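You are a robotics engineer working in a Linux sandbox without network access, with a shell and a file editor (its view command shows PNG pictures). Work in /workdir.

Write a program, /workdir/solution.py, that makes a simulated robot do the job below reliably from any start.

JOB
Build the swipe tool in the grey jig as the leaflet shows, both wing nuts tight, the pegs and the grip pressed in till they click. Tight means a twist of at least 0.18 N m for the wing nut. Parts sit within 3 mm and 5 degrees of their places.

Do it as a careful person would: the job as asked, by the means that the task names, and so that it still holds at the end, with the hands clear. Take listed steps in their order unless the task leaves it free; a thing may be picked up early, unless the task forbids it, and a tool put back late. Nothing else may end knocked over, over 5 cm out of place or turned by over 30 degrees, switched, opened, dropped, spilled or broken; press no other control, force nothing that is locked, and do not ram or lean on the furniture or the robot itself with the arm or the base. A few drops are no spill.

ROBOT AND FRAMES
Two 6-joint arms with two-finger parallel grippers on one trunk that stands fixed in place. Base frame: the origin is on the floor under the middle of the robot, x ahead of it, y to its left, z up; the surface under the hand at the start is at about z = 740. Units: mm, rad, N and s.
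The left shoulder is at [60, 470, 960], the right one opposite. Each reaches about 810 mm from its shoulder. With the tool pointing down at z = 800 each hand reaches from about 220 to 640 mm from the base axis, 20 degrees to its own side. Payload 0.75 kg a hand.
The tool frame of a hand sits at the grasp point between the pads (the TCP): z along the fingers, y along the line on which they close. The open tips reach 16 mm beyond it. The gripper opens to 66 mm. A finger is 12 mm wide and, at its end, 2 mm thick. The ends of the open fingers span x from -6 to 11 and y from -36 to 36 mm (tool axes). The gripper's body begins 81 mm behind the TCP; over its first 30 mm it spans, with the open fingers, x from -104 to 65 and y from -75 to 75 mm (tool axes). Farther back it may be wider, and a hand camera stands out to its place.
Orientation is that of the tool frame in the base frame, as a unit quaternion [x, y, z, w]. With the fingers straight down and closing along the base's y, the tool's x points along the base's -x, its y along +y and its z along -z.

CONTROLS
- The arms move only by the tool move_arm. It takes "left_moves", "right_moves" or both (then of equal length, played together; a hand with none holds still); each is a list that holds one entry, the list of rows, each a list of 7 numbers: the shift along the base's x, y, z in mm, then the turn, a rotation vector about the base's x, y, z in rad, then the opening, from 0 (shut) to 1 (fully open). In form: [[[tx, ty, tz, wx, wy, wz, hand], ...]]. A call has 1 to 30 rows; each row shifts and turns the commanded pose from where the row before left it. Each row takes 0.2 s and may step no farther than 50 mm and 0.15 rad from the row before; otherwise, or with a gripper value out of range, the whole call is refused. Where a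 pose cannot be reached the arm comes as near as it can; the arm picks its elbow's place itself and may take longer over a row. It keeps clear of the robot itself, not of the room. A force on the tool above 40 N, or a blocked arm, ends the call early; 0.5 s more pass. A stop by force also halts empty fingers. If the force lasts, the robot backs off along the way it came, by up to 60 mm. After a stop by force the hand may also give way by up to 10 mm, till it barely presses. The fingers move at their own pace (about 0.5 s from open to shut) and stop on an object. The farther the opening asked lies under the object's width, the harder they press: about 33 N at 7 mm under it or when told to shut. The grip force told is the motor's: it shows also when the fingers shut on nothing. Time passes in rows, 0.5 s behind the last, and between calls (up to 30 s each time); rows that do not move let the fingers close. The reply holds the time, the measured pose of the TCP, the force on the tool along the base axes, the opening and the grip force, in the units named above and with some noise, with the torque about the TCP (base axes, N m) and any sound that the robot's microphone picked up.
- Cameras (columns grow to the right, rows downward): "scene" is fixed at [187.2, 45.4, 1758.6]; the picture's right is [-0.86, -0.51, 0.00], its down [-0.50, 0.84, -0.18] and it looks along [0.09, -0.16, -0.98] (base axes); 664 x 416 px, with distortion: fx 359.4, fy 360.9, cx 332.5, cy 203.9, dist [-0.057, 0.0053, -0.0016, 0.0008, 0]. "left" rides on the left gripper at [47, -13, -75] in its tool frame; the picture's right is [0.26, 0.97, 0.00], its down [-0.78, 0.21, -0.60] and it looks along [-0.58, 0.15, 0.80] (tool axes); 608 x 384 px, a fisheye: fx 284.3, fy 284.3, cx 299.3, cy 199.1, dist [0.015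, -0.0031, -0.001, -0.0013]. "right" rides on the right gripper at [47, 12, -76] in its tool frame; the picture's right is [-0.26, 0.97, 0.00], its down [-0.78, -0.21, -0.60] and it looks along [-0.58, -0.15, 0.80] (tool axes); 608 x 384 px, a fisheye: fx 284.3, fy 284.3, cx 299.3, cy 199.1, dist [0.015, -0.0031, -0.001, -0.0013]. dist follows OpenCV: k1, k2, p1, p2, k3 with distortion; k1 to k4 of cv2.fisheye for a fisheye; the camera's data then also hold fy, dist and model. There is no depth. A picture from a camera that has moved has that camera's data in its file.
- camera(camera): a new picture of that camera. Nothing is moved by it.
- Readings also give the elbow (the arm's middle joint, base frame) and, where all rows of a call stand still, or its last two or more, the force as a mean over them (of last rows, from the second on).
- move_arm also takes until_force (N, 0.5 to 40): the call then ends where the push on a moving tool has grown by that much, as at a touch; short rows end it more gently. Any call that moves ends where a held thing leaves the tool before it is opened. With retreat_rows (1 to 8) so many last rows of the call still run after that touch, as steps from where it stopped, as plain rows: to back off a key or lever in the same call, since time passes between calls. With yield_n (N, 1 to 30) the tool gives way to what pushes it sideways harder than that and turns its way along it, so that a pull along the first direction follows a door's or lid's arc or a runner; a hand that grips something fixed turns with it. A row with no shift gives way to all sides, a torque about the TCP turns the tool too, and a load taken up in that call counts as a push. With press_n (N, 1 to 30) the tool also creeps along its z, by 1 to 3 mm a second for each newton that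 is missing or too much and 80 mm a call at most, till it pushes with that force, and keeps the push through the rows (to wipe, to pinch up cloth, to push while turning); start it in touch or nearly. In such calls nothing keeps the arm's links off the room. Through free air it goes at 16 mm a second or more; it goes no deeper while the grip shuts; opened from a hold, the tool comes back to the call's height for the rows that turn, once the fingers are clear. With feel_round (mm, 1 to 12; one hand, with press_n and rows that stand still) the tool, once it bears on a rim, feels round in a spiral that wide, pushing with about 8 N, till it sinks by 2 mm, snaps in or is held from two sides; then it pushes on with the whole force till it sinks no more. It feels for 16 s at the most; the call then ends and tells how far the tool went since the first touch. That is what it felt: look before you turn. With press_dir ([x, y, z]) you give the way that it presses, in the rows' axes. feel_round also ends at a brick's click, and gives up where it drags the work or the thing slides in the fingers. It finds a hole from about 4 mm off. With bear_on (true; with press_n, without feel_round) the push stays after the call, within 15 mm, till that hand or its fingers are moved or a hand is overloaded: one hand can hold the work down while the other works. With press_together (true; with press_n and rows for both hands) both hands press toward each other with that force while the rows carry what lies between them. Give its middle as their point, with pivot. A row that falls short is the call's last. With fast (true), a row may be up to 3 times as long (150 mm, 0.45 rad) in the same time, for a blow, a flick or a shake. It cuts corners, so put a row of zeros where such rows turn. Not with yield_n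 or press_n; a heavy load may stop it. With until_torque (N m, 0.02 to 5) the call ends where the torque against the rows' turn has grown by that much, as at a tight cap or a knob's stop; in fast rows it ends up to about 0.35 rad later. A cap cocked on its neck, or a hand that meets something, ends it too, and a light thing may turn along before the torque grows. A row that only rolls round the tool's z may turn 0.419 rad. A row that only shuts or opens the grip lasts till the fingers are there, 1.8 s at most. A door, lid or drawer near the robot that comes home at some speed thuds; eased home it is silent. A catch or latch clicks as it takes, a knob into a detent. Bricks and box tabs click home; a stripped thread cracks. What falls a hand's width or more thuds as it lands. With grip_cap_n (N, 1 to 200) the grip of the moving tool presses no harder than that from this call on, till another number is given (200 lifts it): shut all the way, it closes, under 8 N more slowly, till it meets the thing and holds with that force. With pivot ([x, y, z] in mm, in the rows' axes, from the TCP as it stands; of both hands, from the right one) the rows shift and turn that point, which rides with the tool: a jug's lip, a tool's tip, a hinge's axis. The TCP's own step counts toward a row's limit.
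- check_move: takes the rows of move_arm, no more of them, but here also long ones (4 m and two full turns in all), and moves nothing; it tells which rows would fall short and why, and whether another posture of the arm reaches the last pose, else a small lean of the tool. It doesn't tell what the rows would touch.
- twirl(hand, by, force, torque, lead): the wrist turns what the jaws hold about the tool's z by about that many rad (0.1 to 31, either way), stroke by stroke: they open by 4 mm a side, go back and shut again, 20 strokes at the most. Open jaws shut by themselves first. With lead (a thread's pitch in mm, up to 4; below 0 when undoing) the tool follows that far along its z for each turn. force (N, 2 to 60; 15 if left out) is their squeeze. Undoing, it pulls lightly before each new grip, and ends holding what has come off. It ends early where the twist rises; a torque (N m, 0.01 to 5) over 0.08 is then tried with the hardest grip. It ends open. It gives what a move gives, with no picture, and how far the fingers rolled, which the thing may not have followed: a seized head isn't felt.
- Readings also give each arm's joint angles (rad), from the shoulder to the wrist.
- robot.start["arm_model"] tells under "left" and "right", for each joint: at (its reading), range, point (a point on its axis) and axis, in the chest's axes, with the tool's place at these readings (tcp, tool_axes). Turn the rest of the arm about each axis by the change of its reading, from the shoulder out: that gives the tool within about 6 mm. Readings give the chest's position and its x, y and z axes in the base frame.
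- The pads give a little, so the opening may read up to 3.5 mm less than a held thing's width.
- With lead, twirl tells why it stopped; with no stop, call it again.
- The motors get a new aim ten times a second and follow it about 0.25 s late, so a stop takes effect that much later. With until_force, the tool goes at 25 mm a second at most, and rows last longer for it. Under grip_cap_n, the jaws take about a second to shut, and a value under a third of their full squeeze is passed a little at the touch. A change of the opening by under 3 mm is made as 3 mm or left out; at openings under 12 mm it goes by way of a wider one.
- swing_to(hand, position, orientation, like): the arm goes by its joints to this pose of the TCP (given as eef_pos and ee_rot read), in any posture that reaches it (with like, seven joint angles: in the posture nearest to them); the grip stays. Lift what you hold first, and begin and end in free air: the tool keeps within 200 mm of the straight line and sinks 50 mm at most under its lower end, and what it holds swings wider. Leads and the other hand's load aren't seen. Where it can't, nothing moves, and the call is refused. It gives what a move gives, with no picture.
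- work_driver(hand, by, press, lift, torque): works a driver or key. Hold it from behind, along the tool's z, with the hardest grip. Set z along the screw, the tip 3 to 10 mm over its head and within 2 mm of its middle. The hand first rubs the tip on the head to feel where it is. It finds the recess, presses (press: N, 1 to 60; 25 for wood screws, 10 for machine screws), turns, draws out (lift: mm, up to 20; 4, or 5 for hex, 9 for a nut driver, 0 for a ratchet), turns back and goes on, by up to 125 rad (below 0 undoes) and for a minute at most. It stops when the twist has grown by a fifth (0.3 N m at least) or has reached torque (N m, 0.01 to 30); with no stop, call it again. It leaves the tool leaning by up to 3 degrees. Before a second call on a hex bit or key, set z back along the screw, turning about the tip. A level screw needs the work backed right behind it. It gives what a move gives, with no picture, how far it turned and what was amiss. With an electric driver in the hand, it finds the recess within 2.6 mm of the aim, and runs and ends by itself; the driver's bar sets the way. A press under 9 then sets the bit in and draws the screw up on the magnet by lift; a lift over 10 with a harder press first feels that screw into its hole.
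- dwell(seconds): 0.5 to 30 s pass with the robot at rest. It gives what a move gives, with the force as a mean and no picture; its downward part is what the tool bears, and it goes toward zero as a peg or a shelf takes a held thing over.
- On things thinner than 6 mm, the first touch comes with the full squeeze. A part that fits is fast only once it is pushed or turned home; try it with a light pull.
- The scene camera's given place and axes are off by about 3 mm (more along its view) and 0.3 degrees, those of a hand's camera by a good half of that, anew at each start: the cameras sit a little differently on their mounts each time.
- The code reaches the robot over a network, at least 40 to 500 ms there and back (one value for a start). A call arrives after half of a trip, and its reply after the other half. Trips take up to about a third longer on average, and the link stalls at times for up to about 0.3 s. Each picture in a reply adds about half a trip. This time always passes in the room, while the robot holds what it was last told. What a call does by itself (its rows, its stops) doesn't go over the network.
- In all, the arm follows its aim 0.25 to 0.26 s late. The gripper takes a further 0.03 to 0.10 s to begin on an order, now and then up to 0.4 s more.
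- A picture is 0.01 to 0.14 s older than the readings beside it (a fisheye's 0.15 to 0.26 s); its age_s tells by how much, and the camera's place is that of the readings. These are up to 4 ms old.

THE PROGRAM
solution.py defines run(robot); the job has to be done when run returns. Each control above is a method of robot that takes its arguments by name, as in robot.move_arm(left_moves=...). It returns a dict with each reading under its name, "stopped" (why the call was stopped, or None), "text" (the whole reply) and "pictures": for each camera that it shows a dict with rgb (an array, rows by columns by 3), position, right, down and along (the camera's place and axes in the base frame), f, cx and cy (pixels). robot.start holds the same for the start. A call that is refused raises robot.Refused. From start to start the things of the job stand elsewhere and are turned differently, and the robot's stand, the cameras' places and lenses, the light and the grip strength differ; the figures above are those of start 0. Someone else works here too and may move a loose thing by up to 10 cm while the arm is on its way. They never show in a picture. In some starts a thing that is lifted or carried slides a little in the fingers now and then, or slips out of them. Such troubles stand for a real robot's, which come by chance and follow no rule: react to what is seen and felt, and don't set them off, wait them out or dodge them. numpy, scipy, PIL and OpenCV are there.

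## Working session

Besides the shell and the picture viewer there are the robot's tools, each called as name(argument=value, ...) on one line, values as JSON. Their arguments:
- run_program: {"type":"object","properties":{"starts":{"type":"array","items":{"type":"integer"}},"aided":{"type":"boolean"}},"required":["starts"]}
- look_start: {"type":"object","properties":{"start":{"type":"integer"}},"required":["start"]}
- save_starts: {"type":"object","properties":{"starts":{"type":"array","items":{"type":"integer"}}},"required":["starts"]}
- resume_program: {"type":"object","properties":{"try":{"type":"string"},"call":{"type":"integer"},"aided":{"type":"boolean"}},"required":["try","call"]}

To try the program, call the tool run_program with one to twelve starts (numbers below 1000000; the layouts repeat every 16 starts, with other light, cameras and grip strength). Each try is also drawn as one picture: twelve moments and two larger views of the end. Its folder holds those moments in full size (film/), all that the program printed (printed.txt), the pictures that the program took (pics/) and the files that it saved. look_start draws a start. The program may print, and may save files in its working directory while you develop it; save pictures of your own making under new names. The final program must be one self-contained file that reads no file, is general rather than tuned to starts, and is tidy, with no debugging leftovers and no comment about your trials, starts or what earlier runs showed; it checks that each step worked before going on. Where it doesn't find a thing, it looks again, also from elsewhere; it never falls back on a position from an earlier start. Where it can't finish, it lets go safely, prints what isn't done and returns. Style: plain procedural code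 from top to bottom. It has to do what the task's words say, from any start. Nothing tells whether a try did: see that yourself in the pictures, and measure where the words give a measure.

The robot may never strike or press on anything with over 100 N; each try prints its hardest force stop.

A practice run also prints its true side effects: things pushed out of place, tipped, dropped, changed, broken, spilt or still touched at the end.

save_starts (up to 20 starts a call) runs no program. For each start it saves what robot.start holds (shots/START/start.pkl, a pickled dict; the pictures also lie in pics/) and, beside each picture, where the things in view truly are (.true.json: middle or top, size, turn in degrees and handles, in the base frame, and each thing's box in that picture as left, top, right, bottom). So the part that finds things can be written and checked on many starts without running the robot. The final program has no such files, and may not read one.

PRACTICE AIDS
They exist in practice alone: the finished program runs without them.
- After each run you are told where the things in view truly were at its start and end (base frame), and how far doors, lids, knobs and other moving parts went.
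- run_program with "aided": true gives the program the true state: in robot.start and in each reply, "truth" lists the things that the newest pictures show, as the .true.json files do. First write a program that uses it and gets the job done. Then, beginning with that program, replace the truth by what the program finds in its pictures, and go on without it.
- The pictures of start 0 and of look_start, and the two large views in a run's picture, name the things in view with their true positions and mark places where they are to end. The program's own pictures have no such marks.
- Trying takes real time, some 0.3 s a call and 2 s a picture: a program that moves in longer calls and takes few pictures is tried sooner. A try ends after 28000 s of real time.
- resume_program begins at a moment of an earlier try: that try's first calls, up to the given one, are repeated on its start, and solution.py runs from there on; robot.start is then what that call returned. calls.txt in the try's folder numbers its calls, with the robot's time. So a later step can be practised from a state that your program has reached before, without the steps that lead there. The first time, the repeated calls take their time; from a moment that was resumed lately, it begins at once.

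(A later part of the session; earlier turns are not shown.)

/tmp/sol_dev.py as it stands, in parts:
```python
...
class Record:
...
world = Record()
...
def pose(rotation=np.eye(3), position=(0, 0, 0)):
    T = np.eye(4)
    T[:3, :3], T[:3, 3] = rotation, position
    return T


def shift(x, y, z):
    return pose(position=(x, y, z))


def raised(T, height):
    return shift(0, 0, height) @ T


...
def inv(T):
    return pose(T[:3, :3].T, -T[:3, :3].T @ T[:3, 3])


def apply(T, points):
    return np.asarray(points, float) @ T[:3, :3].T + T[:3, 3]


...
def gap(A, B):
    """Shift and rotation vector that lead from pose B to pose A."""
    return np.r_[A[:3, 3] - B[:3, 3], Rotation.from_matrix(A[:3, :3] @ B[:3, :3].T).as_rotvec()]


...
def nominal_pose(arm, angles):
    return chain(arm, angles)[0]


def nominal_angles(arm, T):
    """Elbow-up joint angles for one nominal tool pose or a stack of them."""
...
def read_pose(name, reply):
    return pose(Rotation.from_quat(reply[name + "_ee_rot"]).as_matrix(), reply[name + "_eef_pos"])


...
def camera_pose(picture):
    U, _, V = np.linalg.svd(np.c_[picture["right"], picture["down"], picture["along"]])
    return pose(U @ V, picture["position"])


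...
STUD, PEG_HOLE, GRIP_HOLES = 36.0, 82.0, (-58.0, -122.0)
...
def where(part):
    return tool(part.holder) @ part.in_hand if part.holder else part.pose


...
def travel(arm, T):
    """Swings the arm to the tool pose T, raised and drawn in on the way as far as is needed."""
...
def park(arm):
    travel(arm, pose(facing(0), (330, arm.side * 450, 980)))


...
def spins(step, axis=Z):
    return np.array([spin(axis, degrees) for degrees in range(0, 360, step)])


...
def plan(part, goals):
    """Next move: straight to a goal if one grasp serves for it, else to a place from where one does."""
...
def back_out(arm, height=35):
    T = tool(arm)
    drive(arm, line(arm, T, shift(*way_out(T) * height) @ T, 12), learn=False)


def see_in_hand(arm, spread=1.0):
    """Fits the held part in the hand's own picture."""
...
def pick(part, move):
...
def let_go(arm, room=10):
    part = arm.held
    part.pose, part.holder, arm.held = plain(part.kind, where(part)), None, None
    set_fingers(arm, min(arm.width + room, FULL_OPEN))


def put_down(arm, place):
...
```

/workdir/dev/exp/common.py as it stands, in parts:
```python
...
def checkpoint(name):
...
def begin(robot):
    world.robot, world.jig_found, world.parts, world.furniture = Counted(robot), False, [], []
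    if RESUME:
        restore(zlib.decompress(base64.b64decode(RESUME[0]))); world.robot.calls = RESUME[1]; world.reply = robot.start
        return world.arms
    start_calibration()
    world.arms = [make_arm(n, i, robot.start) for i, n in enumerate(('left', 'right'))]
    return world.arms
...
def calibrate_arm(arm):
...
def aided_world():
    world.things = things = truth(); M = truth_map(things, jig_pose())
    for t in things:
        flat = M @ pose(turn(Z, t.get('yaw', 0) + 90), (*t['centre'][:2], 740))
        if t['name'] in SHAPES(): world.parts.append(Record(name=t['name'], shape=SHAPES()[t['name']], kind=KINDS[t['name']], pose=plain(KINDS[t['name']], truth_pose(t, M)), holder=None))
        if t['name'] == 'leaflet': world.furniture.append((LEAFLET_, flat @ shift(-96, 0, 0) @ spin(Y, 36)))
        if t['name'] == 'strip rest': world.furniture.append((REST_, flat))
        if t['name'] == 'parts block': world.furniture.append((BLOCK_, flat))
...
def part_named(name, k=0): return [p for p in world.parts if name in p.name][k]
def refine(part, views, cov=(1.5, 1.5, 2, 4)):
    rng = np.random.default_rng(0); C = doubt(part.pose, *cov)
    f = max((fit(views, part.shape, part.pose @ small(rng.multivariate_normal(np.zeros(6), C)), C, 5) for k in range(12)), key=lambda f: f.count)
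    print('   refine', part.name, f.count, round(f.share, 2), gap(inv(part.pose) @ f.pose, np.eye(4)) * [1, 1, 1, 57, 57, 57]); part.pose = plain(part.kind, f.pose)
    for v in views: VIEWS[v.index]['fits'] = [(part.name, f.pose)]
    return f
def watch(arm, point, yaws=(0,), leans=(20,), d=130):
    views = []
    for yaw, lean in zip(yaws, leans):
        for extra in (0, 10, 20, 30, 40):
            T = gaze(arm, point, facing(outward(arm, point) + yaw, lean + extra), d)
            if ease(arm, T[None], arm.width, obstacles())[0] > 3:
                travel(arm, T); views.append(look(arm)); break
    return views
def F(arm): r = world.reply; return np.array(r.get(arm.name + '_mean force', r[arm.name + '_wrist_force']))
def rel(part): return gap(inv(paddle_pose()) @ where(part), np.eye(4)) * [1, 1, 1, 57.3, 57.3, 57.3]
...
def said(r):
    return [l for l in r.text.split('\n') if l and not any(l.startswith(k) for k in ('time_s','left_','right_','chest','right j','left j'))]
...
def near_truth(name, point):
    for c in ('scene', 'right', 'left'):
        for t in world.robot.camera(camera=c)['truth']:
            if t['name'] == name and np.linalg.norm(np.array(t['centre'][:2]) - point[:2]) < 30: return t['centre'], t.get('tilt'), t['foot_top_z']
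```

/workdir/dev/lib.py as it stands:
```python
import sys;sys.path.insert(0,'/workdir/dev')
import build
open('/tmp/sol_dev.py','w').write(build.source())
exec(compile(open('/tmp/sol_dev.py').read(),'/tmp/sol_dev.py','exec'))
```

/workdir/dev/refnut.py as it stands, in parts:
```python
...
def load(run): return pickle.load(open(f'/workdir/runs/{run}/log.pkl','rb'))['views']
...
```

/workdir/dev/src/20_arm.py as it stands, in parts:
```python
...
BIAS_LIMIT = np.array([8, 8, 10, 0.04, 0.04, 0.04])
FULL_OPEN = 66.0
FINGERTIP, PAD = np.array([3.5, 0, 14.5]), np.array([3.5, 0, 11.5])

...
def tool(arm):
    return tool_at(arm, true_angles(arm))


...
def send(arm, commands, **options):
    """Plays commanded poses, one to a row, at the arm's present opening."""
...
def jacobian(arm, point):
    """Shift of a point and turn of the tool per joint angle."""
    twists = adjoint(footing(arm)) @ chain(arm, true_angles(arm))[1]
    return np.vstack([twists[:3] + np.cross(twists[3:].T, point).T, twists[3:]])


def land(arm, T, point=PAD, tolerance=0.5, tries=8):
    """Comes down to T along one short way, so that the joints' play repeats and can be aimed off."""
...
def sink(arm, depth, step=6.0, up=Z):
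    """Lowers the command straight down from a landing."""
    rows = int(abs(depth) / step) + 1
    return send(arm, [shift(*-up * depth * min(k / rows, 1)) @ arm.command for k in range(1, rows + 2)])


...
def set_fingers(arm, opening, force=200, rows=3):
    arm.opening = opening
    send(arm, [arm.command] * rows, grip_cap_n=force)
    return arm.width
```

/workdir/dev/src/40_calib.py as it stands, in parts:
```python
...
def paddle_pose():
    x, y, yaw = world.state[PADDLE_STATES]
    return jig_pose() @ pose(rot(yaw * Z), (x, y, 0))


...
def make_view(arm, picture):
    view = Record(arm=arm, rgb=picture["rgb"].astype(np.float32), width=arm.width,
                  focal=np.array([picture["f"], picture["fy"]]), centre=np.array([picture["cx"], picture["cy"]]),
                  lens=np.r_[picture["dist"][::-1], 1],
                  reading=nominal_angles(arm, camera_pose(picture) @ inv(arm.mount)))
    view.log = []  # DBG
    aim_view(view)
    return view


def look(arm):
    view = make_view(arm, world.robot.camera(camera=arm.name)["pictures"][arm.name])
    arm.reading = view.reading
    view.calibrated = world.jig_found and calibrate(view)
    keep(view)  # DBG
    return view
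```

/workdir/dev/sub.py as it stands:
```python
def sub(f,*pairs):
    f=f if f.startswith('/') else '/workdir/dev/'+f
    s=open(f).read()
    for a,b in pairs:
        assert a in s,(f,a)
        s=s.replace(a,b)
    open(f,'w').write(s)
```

View /tmp/m.png

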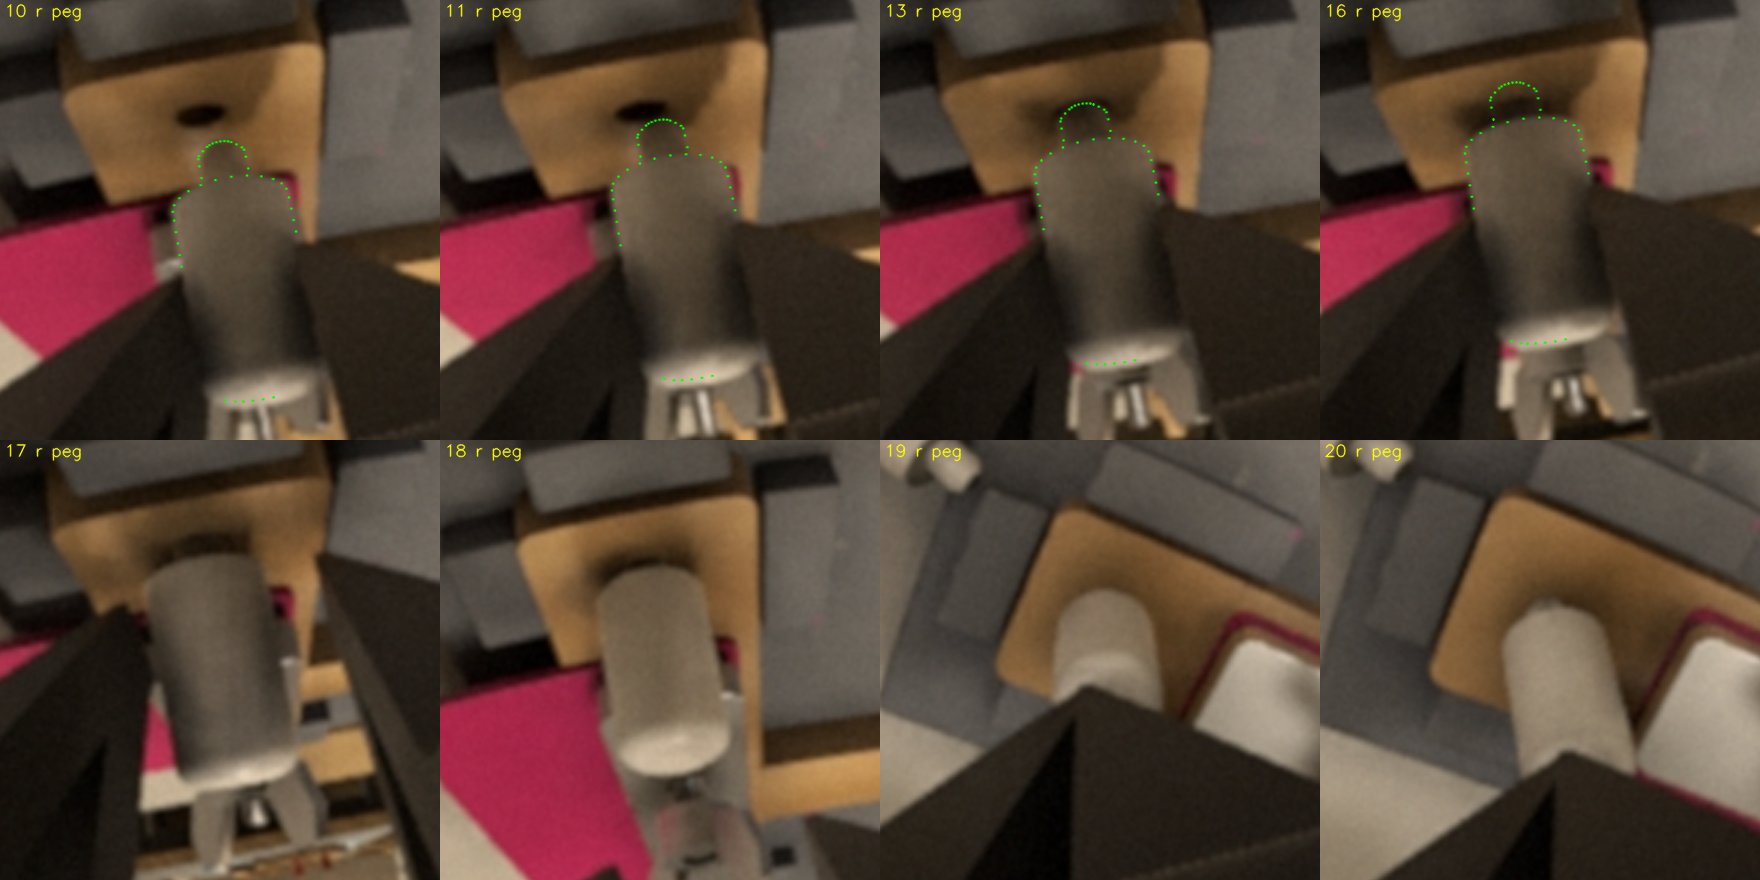

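```bash
cd /workdir/dev; cat > /tmp/a.py <<'E'
exec(open('/workdir/dev/lib.py').read())
L=pickle.load(open('/workdir/runs/023_start0/log.pkl','rb')); world.state=L['state']; arm=Record(**L['arms'][1])
V={}
for v in L['views']: V.setdefault(v['call'],[]).append(v)
for rng in (range(33,43),range(79,89)):
  prev=None
  for k in rng:
    t=L['trace'][k]; r=t['reply']; c=nominal_angles(arm,t['command'])
    if prev is None: c0,r0=c,t['reading']
    print(k,r['time_s'],len(t['rows']),'cmd',t['command'][:3,3],'read',np.array(r['right_eef_pos']),'dq_cmd',((c-c0)*1e3).round(1),'dq',((t['reading']-r0)*1e3).round(1)); prev=t; c0,r0=c,t['reading']
    for v in V.get(k+1,[]): print('      view',nominal_pose(arm,v['reading'])[:3,3], 'tool-paddle',apply(inv(v['paddle']),v['tool'][:3,3]),v['log'])
  print(c)
E
python3 /tmp/a.py
```

```text
33 464.2 21 cmd [ 455.45 -168.07  831.79] read [ 455.8 -167.9  827.7] dq_cmd [0. 0. 0. 0. 0. 0.] dq [0. 0. 0. 0. 0. 0.]
      view [ 454.25 -167.7   828.05] tool-paddle [ -1.61 -88.66  58.83] [(172, 0.97, 0.8), (32, 0.84, 1.6)]
34 466.1 5 cmd [ 459.05 -164.47  811.59] read [ 455.2 -166.7  805. ] dq_cmd [  4.9  55.5 -18.9  31.8 -22.1 -55.9] dq [  2.9  54.   -6.3  29.4 -19.3 -57.2]
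35 467.8 5 cmd [ 460.15 -164.57  812.09] read [ 457.  -166.7  805.5] dq_cmd [-1.1 -0.1 -1.2  2.4 -1.1 -0.2] dq [-1.6  2.8 -8.3 -4.5  3.7 11.9]
      view [ 455.46 -166.5   806.19] tool-paddle [ -0.88 -87.42  37.13] [(78, 1.0, 0.8)]
36 469.7 5 cmd [ 460.05 -164.77  810.99] read [ 456.8 -166.6  803.6] dq_cmd [ -2.    2.9   4.2  13.3  -0.3 -17.7] dq [ -0.5   1.4  11.1  23.4 -10.2 -31.7]
37 471.4 5 cmd [ 460.05 -164.97  811.39] read [ 456.3 -167.4  804. ] dq_cmd [-0.8  0.1 -1.9 -3.3  3.5  4.1] dq [-2.3  0.6 -2.7 -6.7  8.5  2.5]
38 473.1 5 cmd [ 460.25 -164.77  811.49] read [ 456.5 -166.7  804.3] dq_cmd [ 0.3  0.2 -0.8 -0.  -0.3  2.2] dq [ 1.4  0.  -1.7 -0.5 -0.6 10.2]
39 474.4 2 cmd [ 460.25 -164.77  808.99] read [ 457.1 -166.4  802.8] dq_cmd [ 0.   5.9 -0.5  3.8 -2.2 -6.3] dq [ 0.5  3.9 -1.2  3.8 -3.6 -5.1]
      view [ 455.27 -166.09  803.09] tool-paddle [ -1.24 -86.89  34.08] [(55, 1.0, 0.2)]
40 476.0 2 cmd [ 460.25 -164.77  806.49] read [ 457.2 -166.2  800.7] dq_cmd [ 0.   5.9 -0.5  3.8 -2.1 -6.2] dq [-0.3  6.2 -1.8  4.6  0.  -4.5]
      view [ 455.57 -166.08  801.13] tool-paddle [ -1.03 -86.85  32.16] [(39, 0.97, 0.8)]
41 477.6 2 cmd [ 460.25 -164.77  803.99] read [ 458.1 -166.1  799.7] dq_cmd [ 0.   5.9 -0.6  3.8 -2.1 -6.2] dq [-0.4  3.  -0.7  5.3 -3.3 -6.9]
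      view [ 456.7  -166.15  800.48] tool-paddle [  0.15 -86.84  31.5 ] [(37, 1.0, 3.1)]
42 479.2 2 cmd [ 460.25 -164.77  801.49] read [ 458.6 -166.   799.1] dq_cmd [ 0.   6.  -0.7  3.8 -2.1 -6.2] dq [-0.6  3.  -2.5  1.5  1.   1.5]
      view [ 457.14 -166.03  799.6 ] tool-paddle [  0.52 -86.72  30.59] [(36, 0.97, 1.0)]
[ 0.36  0.89  1.5   1.17  0.9  -2.19]
79 560.2 5 cmd [348.45 -76.37 794.19] read [350.5 -77.7 790.4] dq_cmd [0. 0. 0. 0. 0. 0.] dq [0. 0. 0. 0. 0. 0.]
80 561.9 5 cmd [348.45 -76.27 794.09] read [349.7 -76.9 789.8] dq_cmd [ 0.2 -0.9  2.2  0.  -3.6 -1.1] dq [ 2.5 -0.   2.5 -0.2 -5.3  0.3]
81 563.5 5 cmd [348.75 -76.37 794.19] read [350.5 -78.  791. ] dq_cmd [-0.6 -0.4  0.4  0.  -0.9 -0.8] dq [ -5.4  -6.    7.3   8.3  -5.8 -10.2]
82 565.2 5 cmd [348.75 -76.17 793.89] read [350.  -77.  790.5] dq_cmd [ 1.1  1.5 -1.7 -2.7  1.   2.5] dq [ 4.9  3.5 -5.3 -8.5  3.6  3.8]
83 566.9 5 cmd [348.85 -76.27 793.79] read [351.2 -77.6 790.4] dq_cmd [-0.4  0.1  0.2  0.2 -0.3  1.4] dq [-3.3  1.6 -2.6  1.8  2.3  1.8]
84 568.5 5 cmd [348.65 -76.17 793.79] read [351.1 -77.5 790.3] dq_cmd [ 0.6 -0.3  0.6 -0.5 -0.7  0.8] dq [ 2.9 -2.6  5.3 -7.4 -7.9  6.7]
85 570.2 5 cmd [348.45 -76.07 793.69] read [350.2 -77.5 790.5] dq_cmd [-0.3  0.8 -1.1  2.   1.6 -1.4] dq [-2.5  2.3 -4.9 11.1 10.4 -6.3]
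86 571.5 2 cmd [348.45 -76.07 791.19] read [349.9 -77.9 787.8] dq_cmd [ 0.   4.7  0.9  0.3 -5.6 -0.5] dq [-0.7  4.4  2.3  2.2 -5.4 -2.3]
      view [348.37 -78.65 787.47] tool-paddle [-95.94  -2.12  23.43] [(32, 0.97, 0.3)]
87 573.1 2 cmd [348.45 -76.07 788.69] read [350.2 -77.3 785.8] dq_cmd [ 0.   4.8  0.8  0.3 -5.6 -0.5] dq [ 1.1  3.4  1.4 -1.9 -8.9  1.7]
      view [348.74 -78.15 785.1 ] tool-paddle [-95.65  -1.57  21.16] [(30, 1.0, 5.7)]
88 574.8 2 cmd [348.45 -76.07 786.19] read [351.1 -77.1 784. ] dq_cmd [ 0.   4.8  0.8  0.3 -5.5 -0.5] dq [-1.   3.8 -0.2 -0.1 -6.5  2.7]
      view [349.46 -77.92 783.95] tool-paddle [-94.97  -1.3   20.  ] [(31, 1.0, 0.5)]
[ 0.91  0.88  1.29  0.08  0.94 -2.25]
```

```bash
cd /workdir/dev; cat > /tmp/a.py <<'E'
exec(open('/workdir/dev/lib.py').read())
import glob
for run in ('013','016','021','023'):
  L=pickle.load(open(glob.glob(f'/workdir/runs/{run}*')[0]+'/log.pkl','rb')); world.state=L['state']; arms={a['name']:Record(**a) for a in L['arms']}
  print(run)
  for v in L['views'][::max(1,len(L['views'])//9)]:
    if v['call']==0: continue
    t=L['trace'][v['call']-1]; r=t['reply']; arm=arms[v['name']]
    A=nominal_pose(arm,v['reading']); B=read_pose(v['name'],r); d=gap(A,B)
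    print('  ',r['time_s'],v['name'][0],len(t['rows']),'base',d[:3],'tool',d[:3]@B[:3,:3],'rot',(d[3:]*1e3).round(1),r['chest position'])
E
python3 /tmp/a.py
```

```text
013
   7.7 r 9 base [-0.4   0.67  0.22] tool [-0.33  0.73 -0.14] rot [-0.8 -1.3  0.3] [0.1, 0.0, 959.9]
   35.9 r 17 base [-1.68 -0.04 -0.12] tool [-0.96  1.36 -0.28] rot [ 1.  -1.4  0.1] [0.1, 0.0, 959.9]
   66.9 l 16 base [-0.39 -0.84 -0.11] tool [-0.75 -0.31  0.44] rot [ 0.9  0.7 -0.3] [0.1, 0.0, 959.9]
   98.0 l 25 base [-0.1  -0.52 -0.03] tool [-0.37 -0.38  0.01] rot [ 0.6  1.1 -0.1] [0.1, 0.0, 959.9]
   141.5 l 4 base [-0.14  0.33  0.87] tool [-0.61  0.3  -0.64] rot [ 1.5 -1.  -2.1] [0.1, 0.0, 959.9]
   191.1 l 21 base [ 0.43 -0.36  0.31] tool [-0.55 -0.27 -0.16] rot [ 1.1 -0.7 -0.5] [0.1, 0.0, 959.9]
   227.3 l 3 base [-0.17 -1.03  0.28] tool [-0.94 -0.19  0.5 ] rot [ 1.3 -1.1  0.3] [0.1, 0.0, 959.9]
   275.8 l 5 base [-0.23 -0.    0.34] tool [-0.09 -0.01 -0.4 ] rot [ 0.9 -0.5 -2. ] [0.1, 0.0, 959.9]
   323.0 l 5 base [-0.19 -0.62  0.37] tool [-0.7  -0.21  0.15] rot [ 1.1 -0.5 -1. ] [0.1, 0.0, 959.9]
   381.8 r 4 base [-1.52 -0.11 -0.74] tool [-0.47  1.46  0.72] rot [ 0.1 -2.3  1. ] [0.1, 0.0, 959.9]
   419.3 r 5 base [ 0.24 -0.53  0.28] tool [-0.59 -0.22  0.11] rot [ 2.  -0.7 -1.6] [0.1, 0.0, 959.9]
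016
   249.8 l 20 base [ 0.22 -0.12 -0.22] tool [-0.18 -0.06  0.28] rot [ 0.1  2.2 -0.1] [0.1, 0.0, 959.9]
   261.5 l 29 base [-0.2   0.36 -0.02] tool [-0.17  0.37  0.02] rot [-0.  -1.6  1.1] [0.1, 0.0, 959.9]
   277.7 l 4 base [0.08 0.08 0.58] tool [-0.47  0.04 -0.34] rot [ 1.2 -0.3  2.5] [0.1, 0.0, 959.9]
   291.0 l 5 base [-0.11 -0.78  0.3 ] tool [-0.77 -0.14  0.32] rot [ 1.6  0.4 -2.4] [0.1, 0.0, 959.9]
   311.1 r 12 base [-0.35  0.42  0.17] tool [ 0.04  0.54 -0.16] rot [-0.1 -0.5  0.6] [0.1, 0.0, 959.9]
   326.5 r 13 base [-1.39  0.07  0.26] tool [-0.44  1.35 -0.1 ] rot [-0.4 -2.4 -1.7] [0.1, 0.0, 959.9]
   342.4 r 4 base [-1.32  0.07 -0.33] tool [-0.31  1.29  0.32] rot [-0.6 -1.1  0.7] [0.1, 0.0, 959.9]
   350.1 r 5 base [ 0.09 -0.59  0.35] tool [-0.56 -0.4   0.08] rot [ 1.  -1.1 -1.6] [0.1, 0.0, 959.9]
   355.0 r 2 base [ 0.21 -0.58  0.51] tool [-0.74 -0.31  0.02] rot [ 1.3 -1.1  0.4] [-0.0, 0.0, 959.9]
   358.6 r 3 base [ 0.46 -0.31  0.29] tool [-0.59  0.06  0.17] rot [ 2.2 -0.8  0.2] [0.1, 0.0, 959.9]
021
   371.4 r 9 base [-1.61 -0.17 -0.25] tool [-1.1   1.18  0.28] rot [ 1.2 -1.4  0.6] [0.1, 0.0, 959.9]
   434.7 r 25 base [-1.24 -1.24 -0.2 ] tool [-1.55  0.81  0.17] rot [ 2.7 -1.7  0.8] [0.1, 0.0, 959.9]
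   498.6 r 21 base [-1.76 -1.   -0.26] tool [-1.76  1.    0.27] rot [ 1.5 -2.3  0.6] [0.1, 0.0, 959.9]
   557.4 r 26 base [0.02 0.36 0.23] tool [-0.17  0.36 -0.17] rot [ 1.1 -0.1 -0.2] [0.1, 0.0, 959.9]
   596.3 r 2 base [0.01 0.53 0.08] tool [-0.13  0.52 -0.01] rot [ 1.   0.4 -0.8] [0.1, 0.0, 959.9]
   646.8 r 2 base [0.04 0.39 0.09] tool [-0.14  0.38 -0.03] rot [ 1.   0.2 -0.2] [0.1, 0.0, 959.9]
   697.3 r 2 base [-0.21  0.4   0.18] tool [ 0.    0.45 -0.18] rot [ 0.4 -0.2  0. ] [0.1, 0.0, 959.9]
   748.0 r 2 base [-0.31  0.75  0.02] tool [-0.16  0.79  0.08] rot [0.5 1.1 1.3] [0.1, -0.1, 959.9]
   816.2 r 2 base [-0.4   0.44  0.1 ] tool [ 0.07  0.59 -0.12] rot [ 0.9 -0.7 -0.7] [0.1, 0.0, 959.9]
   869.3 r 2 base [-0.23  0.17  0.25] tool [ 0.03  0.26 -0.28] rot [ 1.  -0.   1.2] [0.1, 0.0, 959.9]
023
   367.9 r 24 base [-0.54  0.58 -0.02] tool [-0.03  0.79  0.06] rot [ 0.7 -2.3 -1.6] [0.1, 0.0, 959.9]
   426.4 r 13 base [-0.73  0.76  0.4 ] tool [-0.12  1.07 -0.33] rot [ 0.6 -0.8  0.2] [0.1, 0.0, 959.9]
   459.0 r 4 base [-1.06 -0.08 -0.11] tool [-0.25  1.04  0.04] rot [-0.1 -2.4  1.1] [0.1, 0.0, 959.9]
   476.0 r 2 base [-1.63  0.12  0.43] tool [-0.55  1.6  -0.07] rot [-0.5 -1.8  0.3] [0.1, 0.0, 959.9]
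   482.4 r 2 base [-1.47 -0.08  0.73] tool [-0.62  1.45 -0.44] rot [ 0.2 -0.6 -0.2] [-0.2, -0.1, 959.9]
   515.2 r 2 base [-0.83  0.88  0.01] tool [0.1  1.2  0.06] rot [0.8 0.2 0.5] [-0.3, 0.1, 959.9]
   550.0 r 4 base [-1.2   0.49 -0.1 ] tool [-0.43  1.23  0.09] rot [ 1.1 -1.6  0.1] [0.1, 0.0, 959.9]
   573.1 r 2 base [-1.46 -0.85 -0.7 ] tool [-1.41  0.91  0.71] rot [ 2.1 -0.2 -1. ] [0.1, 0.0, 959.9]
   579.6 r 2 base [-1.28 -1.16 -0.09] tool [-1.25  1.19  0.07] rot [ 1.6 -2.3 -0.5] [-0.0, 0.0, 959.9]
   607.6 r 2 base [-0.88  0.77  0.24] tool [-0.07  1.18 -0.16] rot [-1.3 -1.6 -1.3] [-0.6, -0.2, 960.1]
```

```bash
cd /workdir/dev; cat > /tmp/a.py <<'E'
exec(open('/workdir/dev/lib.py').read())
import glob
for name in ('right','left'):
  A_,y,y2=[],[],[]
  for run in ('013','016','021','023'):
    L=pickle.load(open(glob.glob(f'/workdir/runs/{run}*')[0]+'/log.pkl','rb')); arms={a['name']:Record(**a) for a in L['arms']}
    for v in L['views']:
      if v['call']==0 or v['name']!=name: continue
      t=L['trace'][v['call']-1]; r=t['reply']; arm=arms[name]
      A=nominal_pose(arm,v['reading'])@arm.mount; B=read_pose(name,r)@arm.mount; d=gap(A,B)
      A_.append(np.c_[np.eye(3),B[:3,:3]]); y.append(d[:3]); y2.append(d[3:]*1e3)
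  A_=np.vstack(A_)
  for yy in (y,y2):
    yy=np.hstack(yy); x=np.linalg.lstsq(A_,yy,rcond=None)[0]; res=(yy-A_@x).reshape(-1,3); print(name,len(res),x,'raw',yy.std().round(2),'res',res.std(0),np.abs(res).max(0))
E
python3 /tmp/a.py
```

```text
right 89 [-0.8  -0.44  0.07  0.83  0.33  0.55] raw 0.74 res [0.16 0.17 0.2 ] [0.36 0.46 0.73]
right 89 [ 0.81 -0.88  1.07  0.39 -1.59  0.32] raw 1.22 res [0.76 0.87 0.89] [2.07 2.25 2.36]
left 49 [-0.53 -0.26 -0.02  0.08  0.5   0.54] raw 0.47 res [0.18 0.19 0.19] [0.66 0.46 0.77]
left 49 [ 0.9  -1.04  0.63  0.99 -1.02 -0.24] raw 1.27 res [0.69 0.95 1.06] [2.03 2.7  3.06]
```

```bash
cd /workdir/dev; python3 - <<'E'
from sub import sub
sub('src/40_calib.py',
('''                  lens=np.r_[picture["dist"][::-1], 1],
                  reading=nominal_angles(arm, camera_pose(picture) @ inv(arm.mount)))''','''                  lens=np.r_[picture["dist"][::-1], 1], reading=arm.reading)'''),
('    arm.reading = view.reading\n',''))
sub('src/20_arm.py',('FULL_OPEN = 66.0\n','JOINT_STIFFNESS = np.array([200, 280, 260, 90, 90, 10]) * 1e3\nFULL_OPEN = 66.0\n'))
E
cat > exp/e22.py <<'E'
exec_common = None
def bring(part, goals):
    for k in range(4):
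        arm = min(world.arms, key=lambda a: np.linalg.norm(a.shoulder - part.pose[:3, 3]))
        other = world.arms[arm is world.arms[0]]
        if tool(other)[1, 3] * other.side < 400: park(other)
        set_fingers(arm, 66)
        refine(part, watch(arm, apply(part.pose, part.kind.middle), (0, -70, 70), (15, 25, 25), 115))
        m = plan(part, goals); print(' plan', m.arm.name, m.cost, m.final, m.loose)
        if m.arm is not arm: park(arm)
        pick(part, m)
        if m.final: return m
        put_down(m.arm, m.place)
def hover(m, part):
    arm = m.arm; goal = inv(paddle_pose()) @ m.place
    at = lambda h: paddle_pose() @ raised(goal, h - goal[2, 3]) @ inv(part.in_hand)
    see_in_hand(arm, 1.5)
    travel(arm, at(35)); see_in_hand(arm, .5)
    land(arm, at(11), part.in_hand[:3, 3], 1); see_in_hand(arm, .5)
    return arm, at
def push(arm, part, P):
    base, T0 = arm.command, where(part); J = jacobian(arm, T0[:3, 3]); fix = np.zeros(3)
    for force in (4, 8, 12, 16, 20, 24, 28, 32):
        moved = (where(part) - T0)[:3, 3]; fix[:2] -= .5 * moved[:2]; fix[2] = moved[2]
        q = nominal_angles(arm, shift(*fix) @ base) - force * J[2] / JOINT_STIFFNESS
        r = send(arm, [nominal_pose(arm, q)] * 2); see_in_hand(arm, .5)
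        print('  push', force, rel(part), F(arm), said(r), near_truth(part.name, P))
        if said(r) or r.stopped: break
@guarded
def run(robot):
    left, right = begin(robot)
    park(left); calibrate_arm(right); park(right); calibrate_arm(left); park(left); aided_world(); checkpoint('cal')
    for k, s in enumerate((-1, 1)):
        world.tag = 'peg'; part = part_named('peg', k); P = apply(paddle_pose(), (0, s * PEG_HOLE, 0))
        m = bring(part, paddle_pose() @ shift(0, s * PEG_HOLE, 2) @ spins(10)); arm, at = hover(m, part)
        checkpoint(f'peg_over{k}')
        e = land(arm, shift(1.5 * k, 0, 0) @ at(10), apply(part.in_hand, (0, 0, -8)), 0.4); print('  over', round(e, 2), rel(part), near_truth(part.name, P))
        if k == 0:
            r = sink(arm, 4); see_in_hand(arm, .5); print('  down', rel(part), F(arm), said(r), near_truth(part.name, P))
            push(arm, part, P)
        else:
            r = send(arm, [arm.command] * 3, press_n=25, feel_round=4, press_dir=[0, 0, -1]); see_in_hand(arm, .5)
            print('  feel', rel(part), F(arm), said(r), near_truth(part.name, P), world.reply['time_s'])
        checkpoint(f'peg_down{k}')
        let_go(arm); look(arm); back_out(arm); look(arm); print(near_truth(part.name, P))
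E
python3 build.py e22
```

```text
1281 lines
```

run_program(starts=[3,15], aided=true)

```text
start 3: the program ran to its end; ended at 119 s after 46 calls; force stops 0; side effects: none; picture: runs/024_start3/film.png
truly, at the start (base frame, mm): swipe sheet middle [483.0, 240.0, 761.0], turned 4.0 degrees; rubber strip middle [488.0, 180.0, 761.0], turned 4.0 degrees; clamp bar middle [492.0, 127.0, 763.0], turned 4.0 degrees; wing nut middle [322.0, -236.0, 747.0], turned -84.0 degrees; wing nut middle [425.0, -373.0, 747.0], turned -155.0 degrees; guide peg middle [597.0, -205.0, 747.0], turned -14.0 degrees; guide peg middle [296.0, -293.0, 747.0], turned -52.0 degrees; teal grip middle [293.0, -75.0, 751.0], turned 165.0 degrees; swipe paddle middle [428.0, -25.0, 768.0], turned -90.0 degrees; strip rest middle [487.0, 190.0, 750.0], turned -86.0 degrees; parts block middle [440.0, -240.0, 750.0], turned -90.0 degrees; leaflet middle [704.0, 46.0, 873.0], turned -87.0 degrees
truly, at the end (base frame, mm): swipe sheet middle [483.0, 240.0, 761.0], turned 4.0 degrees; rubber strip middle [488.0, 180.0, 761.0], turned 4.0 degrees; clamp bar middle [492.0, 127.0, 763.0], turned 4.0 degrees; wing nut middle [322.0, -236.0, 747.0], turned -84.0 degrees; wing nut middle [425.0, -373.0, 747.0], turned -155.0 degrees; guide peg middle [597.0, -205.0, 747.0], turned -14.0 degrees; guide peg middle [296.0, -293.0, 747.0], turned -52.0 degrees; teal grip middle [293.0, -75.0, 751.0], turned 165.0 degrees; teal t-shirt middle [453.0, -670.0, 770.0], its own corners (two of the hem, then the upper outer ends) [[376.0, -649.0, 742.0], [442.0, -699.0, 745.0], [441.0, -756.0, 741.0], [398.0, -581.0, 741.0]], the middle of its top edge [552.0, -695.0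, 749.0], 17% lying open; parts block middle [440.0, -240.0, 750.0], turned -90.0 degrees; strip rest middle [487.0, 190.0, 750.0], turned -86.0 degrees
right 0 [[1.69, 6.0, 506.0, -16.0, 269.0, 1.0], [269.0, 1.0, 1.4]] [ 9.84 -4.97  3.96]
right 1 [[1.38, 6.0, 482.0, -8.0, 271.0, 1.0], [271.0, 1.0, 0.6]] [-1.85 -0.04 -0.44]
right 2 [[191.0, 1.0, 0.8], [74.0, 0.95, 0.7]] [ 4.67 -2.54 -0.2 ]
right 3 [[273.0, 1.0, 0.8], [84.0, 1.0, 0.3]] [ 2.33 -3.87 -0.18]
right 4 [[171.0, 1.0, 1.4], [94.0, 1.0, 3.5]] [0.13 1.21 3.97]
right 5 [[278.0, 1.0, 5.2], [79.0, 0.88, 0.9]] [ 2.2  -0.22  0.12]
right 6 [[187.0, 1.0, 1.0], [65.0, 0.86, 0.7]] [-2.5   2.33 -0.16]
right 7 [[231.0, 0.85, 4.4], [35.0, 0.8, 0.6]] [ 1.66 -2.43 -2.6 ]
right 8 [[236.0, 1.0, 3.3], [71.0, 1.0, 1.3]] [-2.84  3.76  1.39]
right 9 [[178.0, 1.0, 1.0], [57.0, 0.88, 0.8]] [3.78 1.78 3.14]
left 0 [[1.57, 0.0, 498.0, -40.0, 272.0, 1.0], [272.0, 1.0, 1.8]] [  6.8  -13.99   5.46]
left 1 [[1.4, 0.0, 490.0, -16.0, 257.0, 1.0], [257.0, 1.0, 2.5]] [-0.4   1.33  3.89]
left 2 [[261.0, 1.0, 0.5], [85.0, 0.96, 0.6]] [-1.06 -0.46  3.5 ]
left 3 [[217.0, 1.0, 2.2], [87.0, 0.91, 0.8]] [-0.36  0.26 -1.32]
left 4 [[274.0, 1.0, 0.8], [89.0, 0.9, 5.2]] [2.35 0.11 6.89]
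left 5 [[167.0, 1.0, 0.5], [84.0, 0.94, 3.3]] [-0.82 -0.98  1.15]
left 6 [[256.0, 1.0, 1.0], [78.0, 1.0, 0.7]] [-0.6  -0.18  0.03]
left 7 [[195.0, 0.77, 6.4]] [ 0.6   2.47 -5.2 ]
left 8 [[243.0, 1.0, 2.2], [77.0, 1.0, 1.3]] [-0.01 -2.65  1.46]
left 9 [[259.0, 1.0, 1.6]] [ 0.03 -3.17  6.01]
Traceback (most recent call last):
  File "solution.py", line 1199, in run
    try: f(robot)
         ~^^^^^^^
  File "solution.py", line 1267, in run
    park(left); calibrate_arm(right); park(right); calibrate_arm(left); park(left); aided_world(); checkpoint('cal')
                                                                                    ~~~~~~~~~~~^^
  File "solution.py", line 1189, in aided_world
    world.things = things = truth(); M = truth_map(things, jig_pose())
                                         ~~~~~~~~~^^^^^^^^^^^^^^^^^^^^
  File "solution.py", line 143, in truth_map
    c = [t for t in things if t['name'] == 'swipe paddle'][0]['centre']
        ~~~~~~~~~~~~~~~~~~~~~~~~~~~~~~~~~~~~~~~~~~~~~~~~~~^^^
IndexError: list index out of range

start 15: the program ran to its end; ended at 116 s after 46 calls; force stops 0; side effects: none; picture: runs/024_start15/film.png
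truly, at the start (base frame, mm): swipe sheet middle [408.0, 274.0, 761.0], turned -1.0 degrees; rubber strip middle [407.0, 214.0, 761.0], turned -1.0 degrees; clamp bar middle [406.0, 161.0, 763.0], turned -1.0 degrees; wing nut middle [505.0, -312.0, 761.0], turned -144.0 degrees; wing nut middle [590.0, -98.0, 747.0], turned -122.0 degrees; guide peg middle [572.0, -287.0, 747.0], turned -151.0 degrees; guide peg middle [559.0, -214.0, 747.0], turned -9.0 degrees; teal grip middle [298.0, -257.0, 754.0], turned 49.0 degrees; strip rest middle [407.0, 224.0, 750.0], turned -91.0 degrees; swipe paddle middle [428.0, -25.0, 768.0], turned -90.0 degrees; parts block middle [416.0, -259.0, 750.0], turned -88.0 degrees; leaflet middle [721.0, 36.0, 873.0], turned -90.0 degrees
truly, at the end (base frame, mm): swipe sheet middle [408.0, 274.0, 761.0], turned -1.0 degrees; rubber strip middle [407.0, 214.0, 761.0], turned -1.0 degrees; clamp bar middle [406.0, 161.0, 763.0], turned -1.0 degrees; wing nut middle [505.0, -312.0, 761.0], turned -144.0 degrees; wing nut middle [590.0, -98.0, 747.0], turned -122.0 degrees; guide peg middle [572.0, -287.0, 747.0], turned -151.0 degrees; guide peg middle [559.0, -214.0, 747.0], turned -9.0 degrees; teal grip middle [298.0, -257.0, 754.0], turned 49.0 degrees; parts block middle [416.0, -259.0, 750.0], turned -88.0 degrees; teal t-shirt middle [453.0, -670.0, 770.0], its own corners (two of the hem, then the upper outer ends) [[376.0, -649.0, 742.0], [442.0, -699.0, 745.0], [441.0, -756.0, 741.0], [398.0, -581.0, 741.0]], the middle of its top edge [552.0, -695.0, 749.0], 17% lying open; strip rest middle [407.0, 224.0, 750.0], turned -91.0 degrees
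right 0 [[1.68, 0.0, 510.0, -12.0, 270.0, 1.0], [270.0, 1.0, 0.6]] [9.36 3.71 8.55]
right 1 [[1.28, 0.0, 482.0, -20.0, 271.0, 1.0], [271.0, 1.0, 5.2]] [-2.58 -3.05 -3.52]
right 2 [[196.0, 1.0, 2.9], [74.0, 0.94, 0.8]] [-0.52  4.03 -0.66]
right 3 [[273.0, 1.0, 1.5], [86.0, 1.0, 0.7]] [ 1.88 -1.26 -1.24]
right 4 [[182.0, 1.0, 4.6], [94.0, 1.0, 0.3]] [-2.62  4.47  4.68]
right 5 [[278.0, 1.0, 2.4], [90.0, 1.0, 0.9]] [ 1.53 -0.24 -0.18]
right 6 [[195.0, 1.0, 2.4], [77.0, 1.0, 0.3]] [-0.44  1.5  -0.01]
right 7 [[227.0, 0.86, 3.7], [44.0, 1.0, 0.8]] [ 0.09  3.88 -0.83]
right 8 [[235.0, 0.99, 1.8], [73.0, 1.0, 0.4]] [0.3  0.66 1.22]
right 9 [[183.0, 0.99, 2.3], [63.0, 0.98, 0.3]] [0.5  0.08 1.99]
left 0 [[1.29, 354.0, 486.0, -20.0, 271.0, 1.0], [271.0, 1.0, 1.0]] [0.28 6.58 1.42]
left 1 [[1.4, 0.0, 494.0, -32.0, 257.0, 1.0], [257.0, 1.0, 1.5]] [-1.63  1.26  0.91]
left 2 [[272.0, 1.0, 2.5], [88.0, 1.0, 0.8]] [ 0.69 -0.91 -1.23]
left 3 [[217.0, 1.0, 0.8], [94.0, 1.0, 0.5]] [1.88 1.69 0.94]
left 4 [[274.0, 1.0, 2.2], [104.0, 1.0, 1.3]] [ 1.85 -1.89  6.36]
left 5 [[166.0, 1.0, 0.3], [88.0, 1.0, 0.1]] [-0.58 -1.8   1.19]
left 6 [[256.0, 1.0, 1.0], [77.0, 1.0, 1.8]] [-0.56  0.06  0.25]
left 7 [[227.0, 0.86, 2.0], [47.0, 1.0, 0.0]] [ 0.86  1.19 -2.24]
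left 8 [[225.0, 1.0, 2.1], [77.0, 1.0, 0.4]] [ 1.5   1.47 -2.11]
left 9 [[246.0, 0.95, 0.8], [27.0, 1.0, 0.6]] [ 2.6  -2.62  6.06]
Traceback (most recent call last):
  File "solution.py", line 1199, in run
    try: f(robot)
         ~^^^^^^^
  File "solution.py", line 1267, in run
    park(left); calibrate_arm(right); park(right); calibrate_arm(left); park(left); aided_world(); checkpoint('cal')
                                                                                    ~~~~~~~~~~~^^
  File "solution.py", line 1189, in aided_world
    world.things = things = truth(); M = truth_map(things, jig_pose())
                                         ~~~~~~~~~^^^^^^^^^^^^^^^^^^^^
  File "solution.py", line 143, in truth_map
    c = [t for t in things if t['name'] == 'swipe paddle'][0]['centre']
        ~~~~~~~~~~~~~~~~~~~~~~~~~~~~~~~~~~~~~~~~~~~~~~~~~~^^^
IndexError: list index out of range
```

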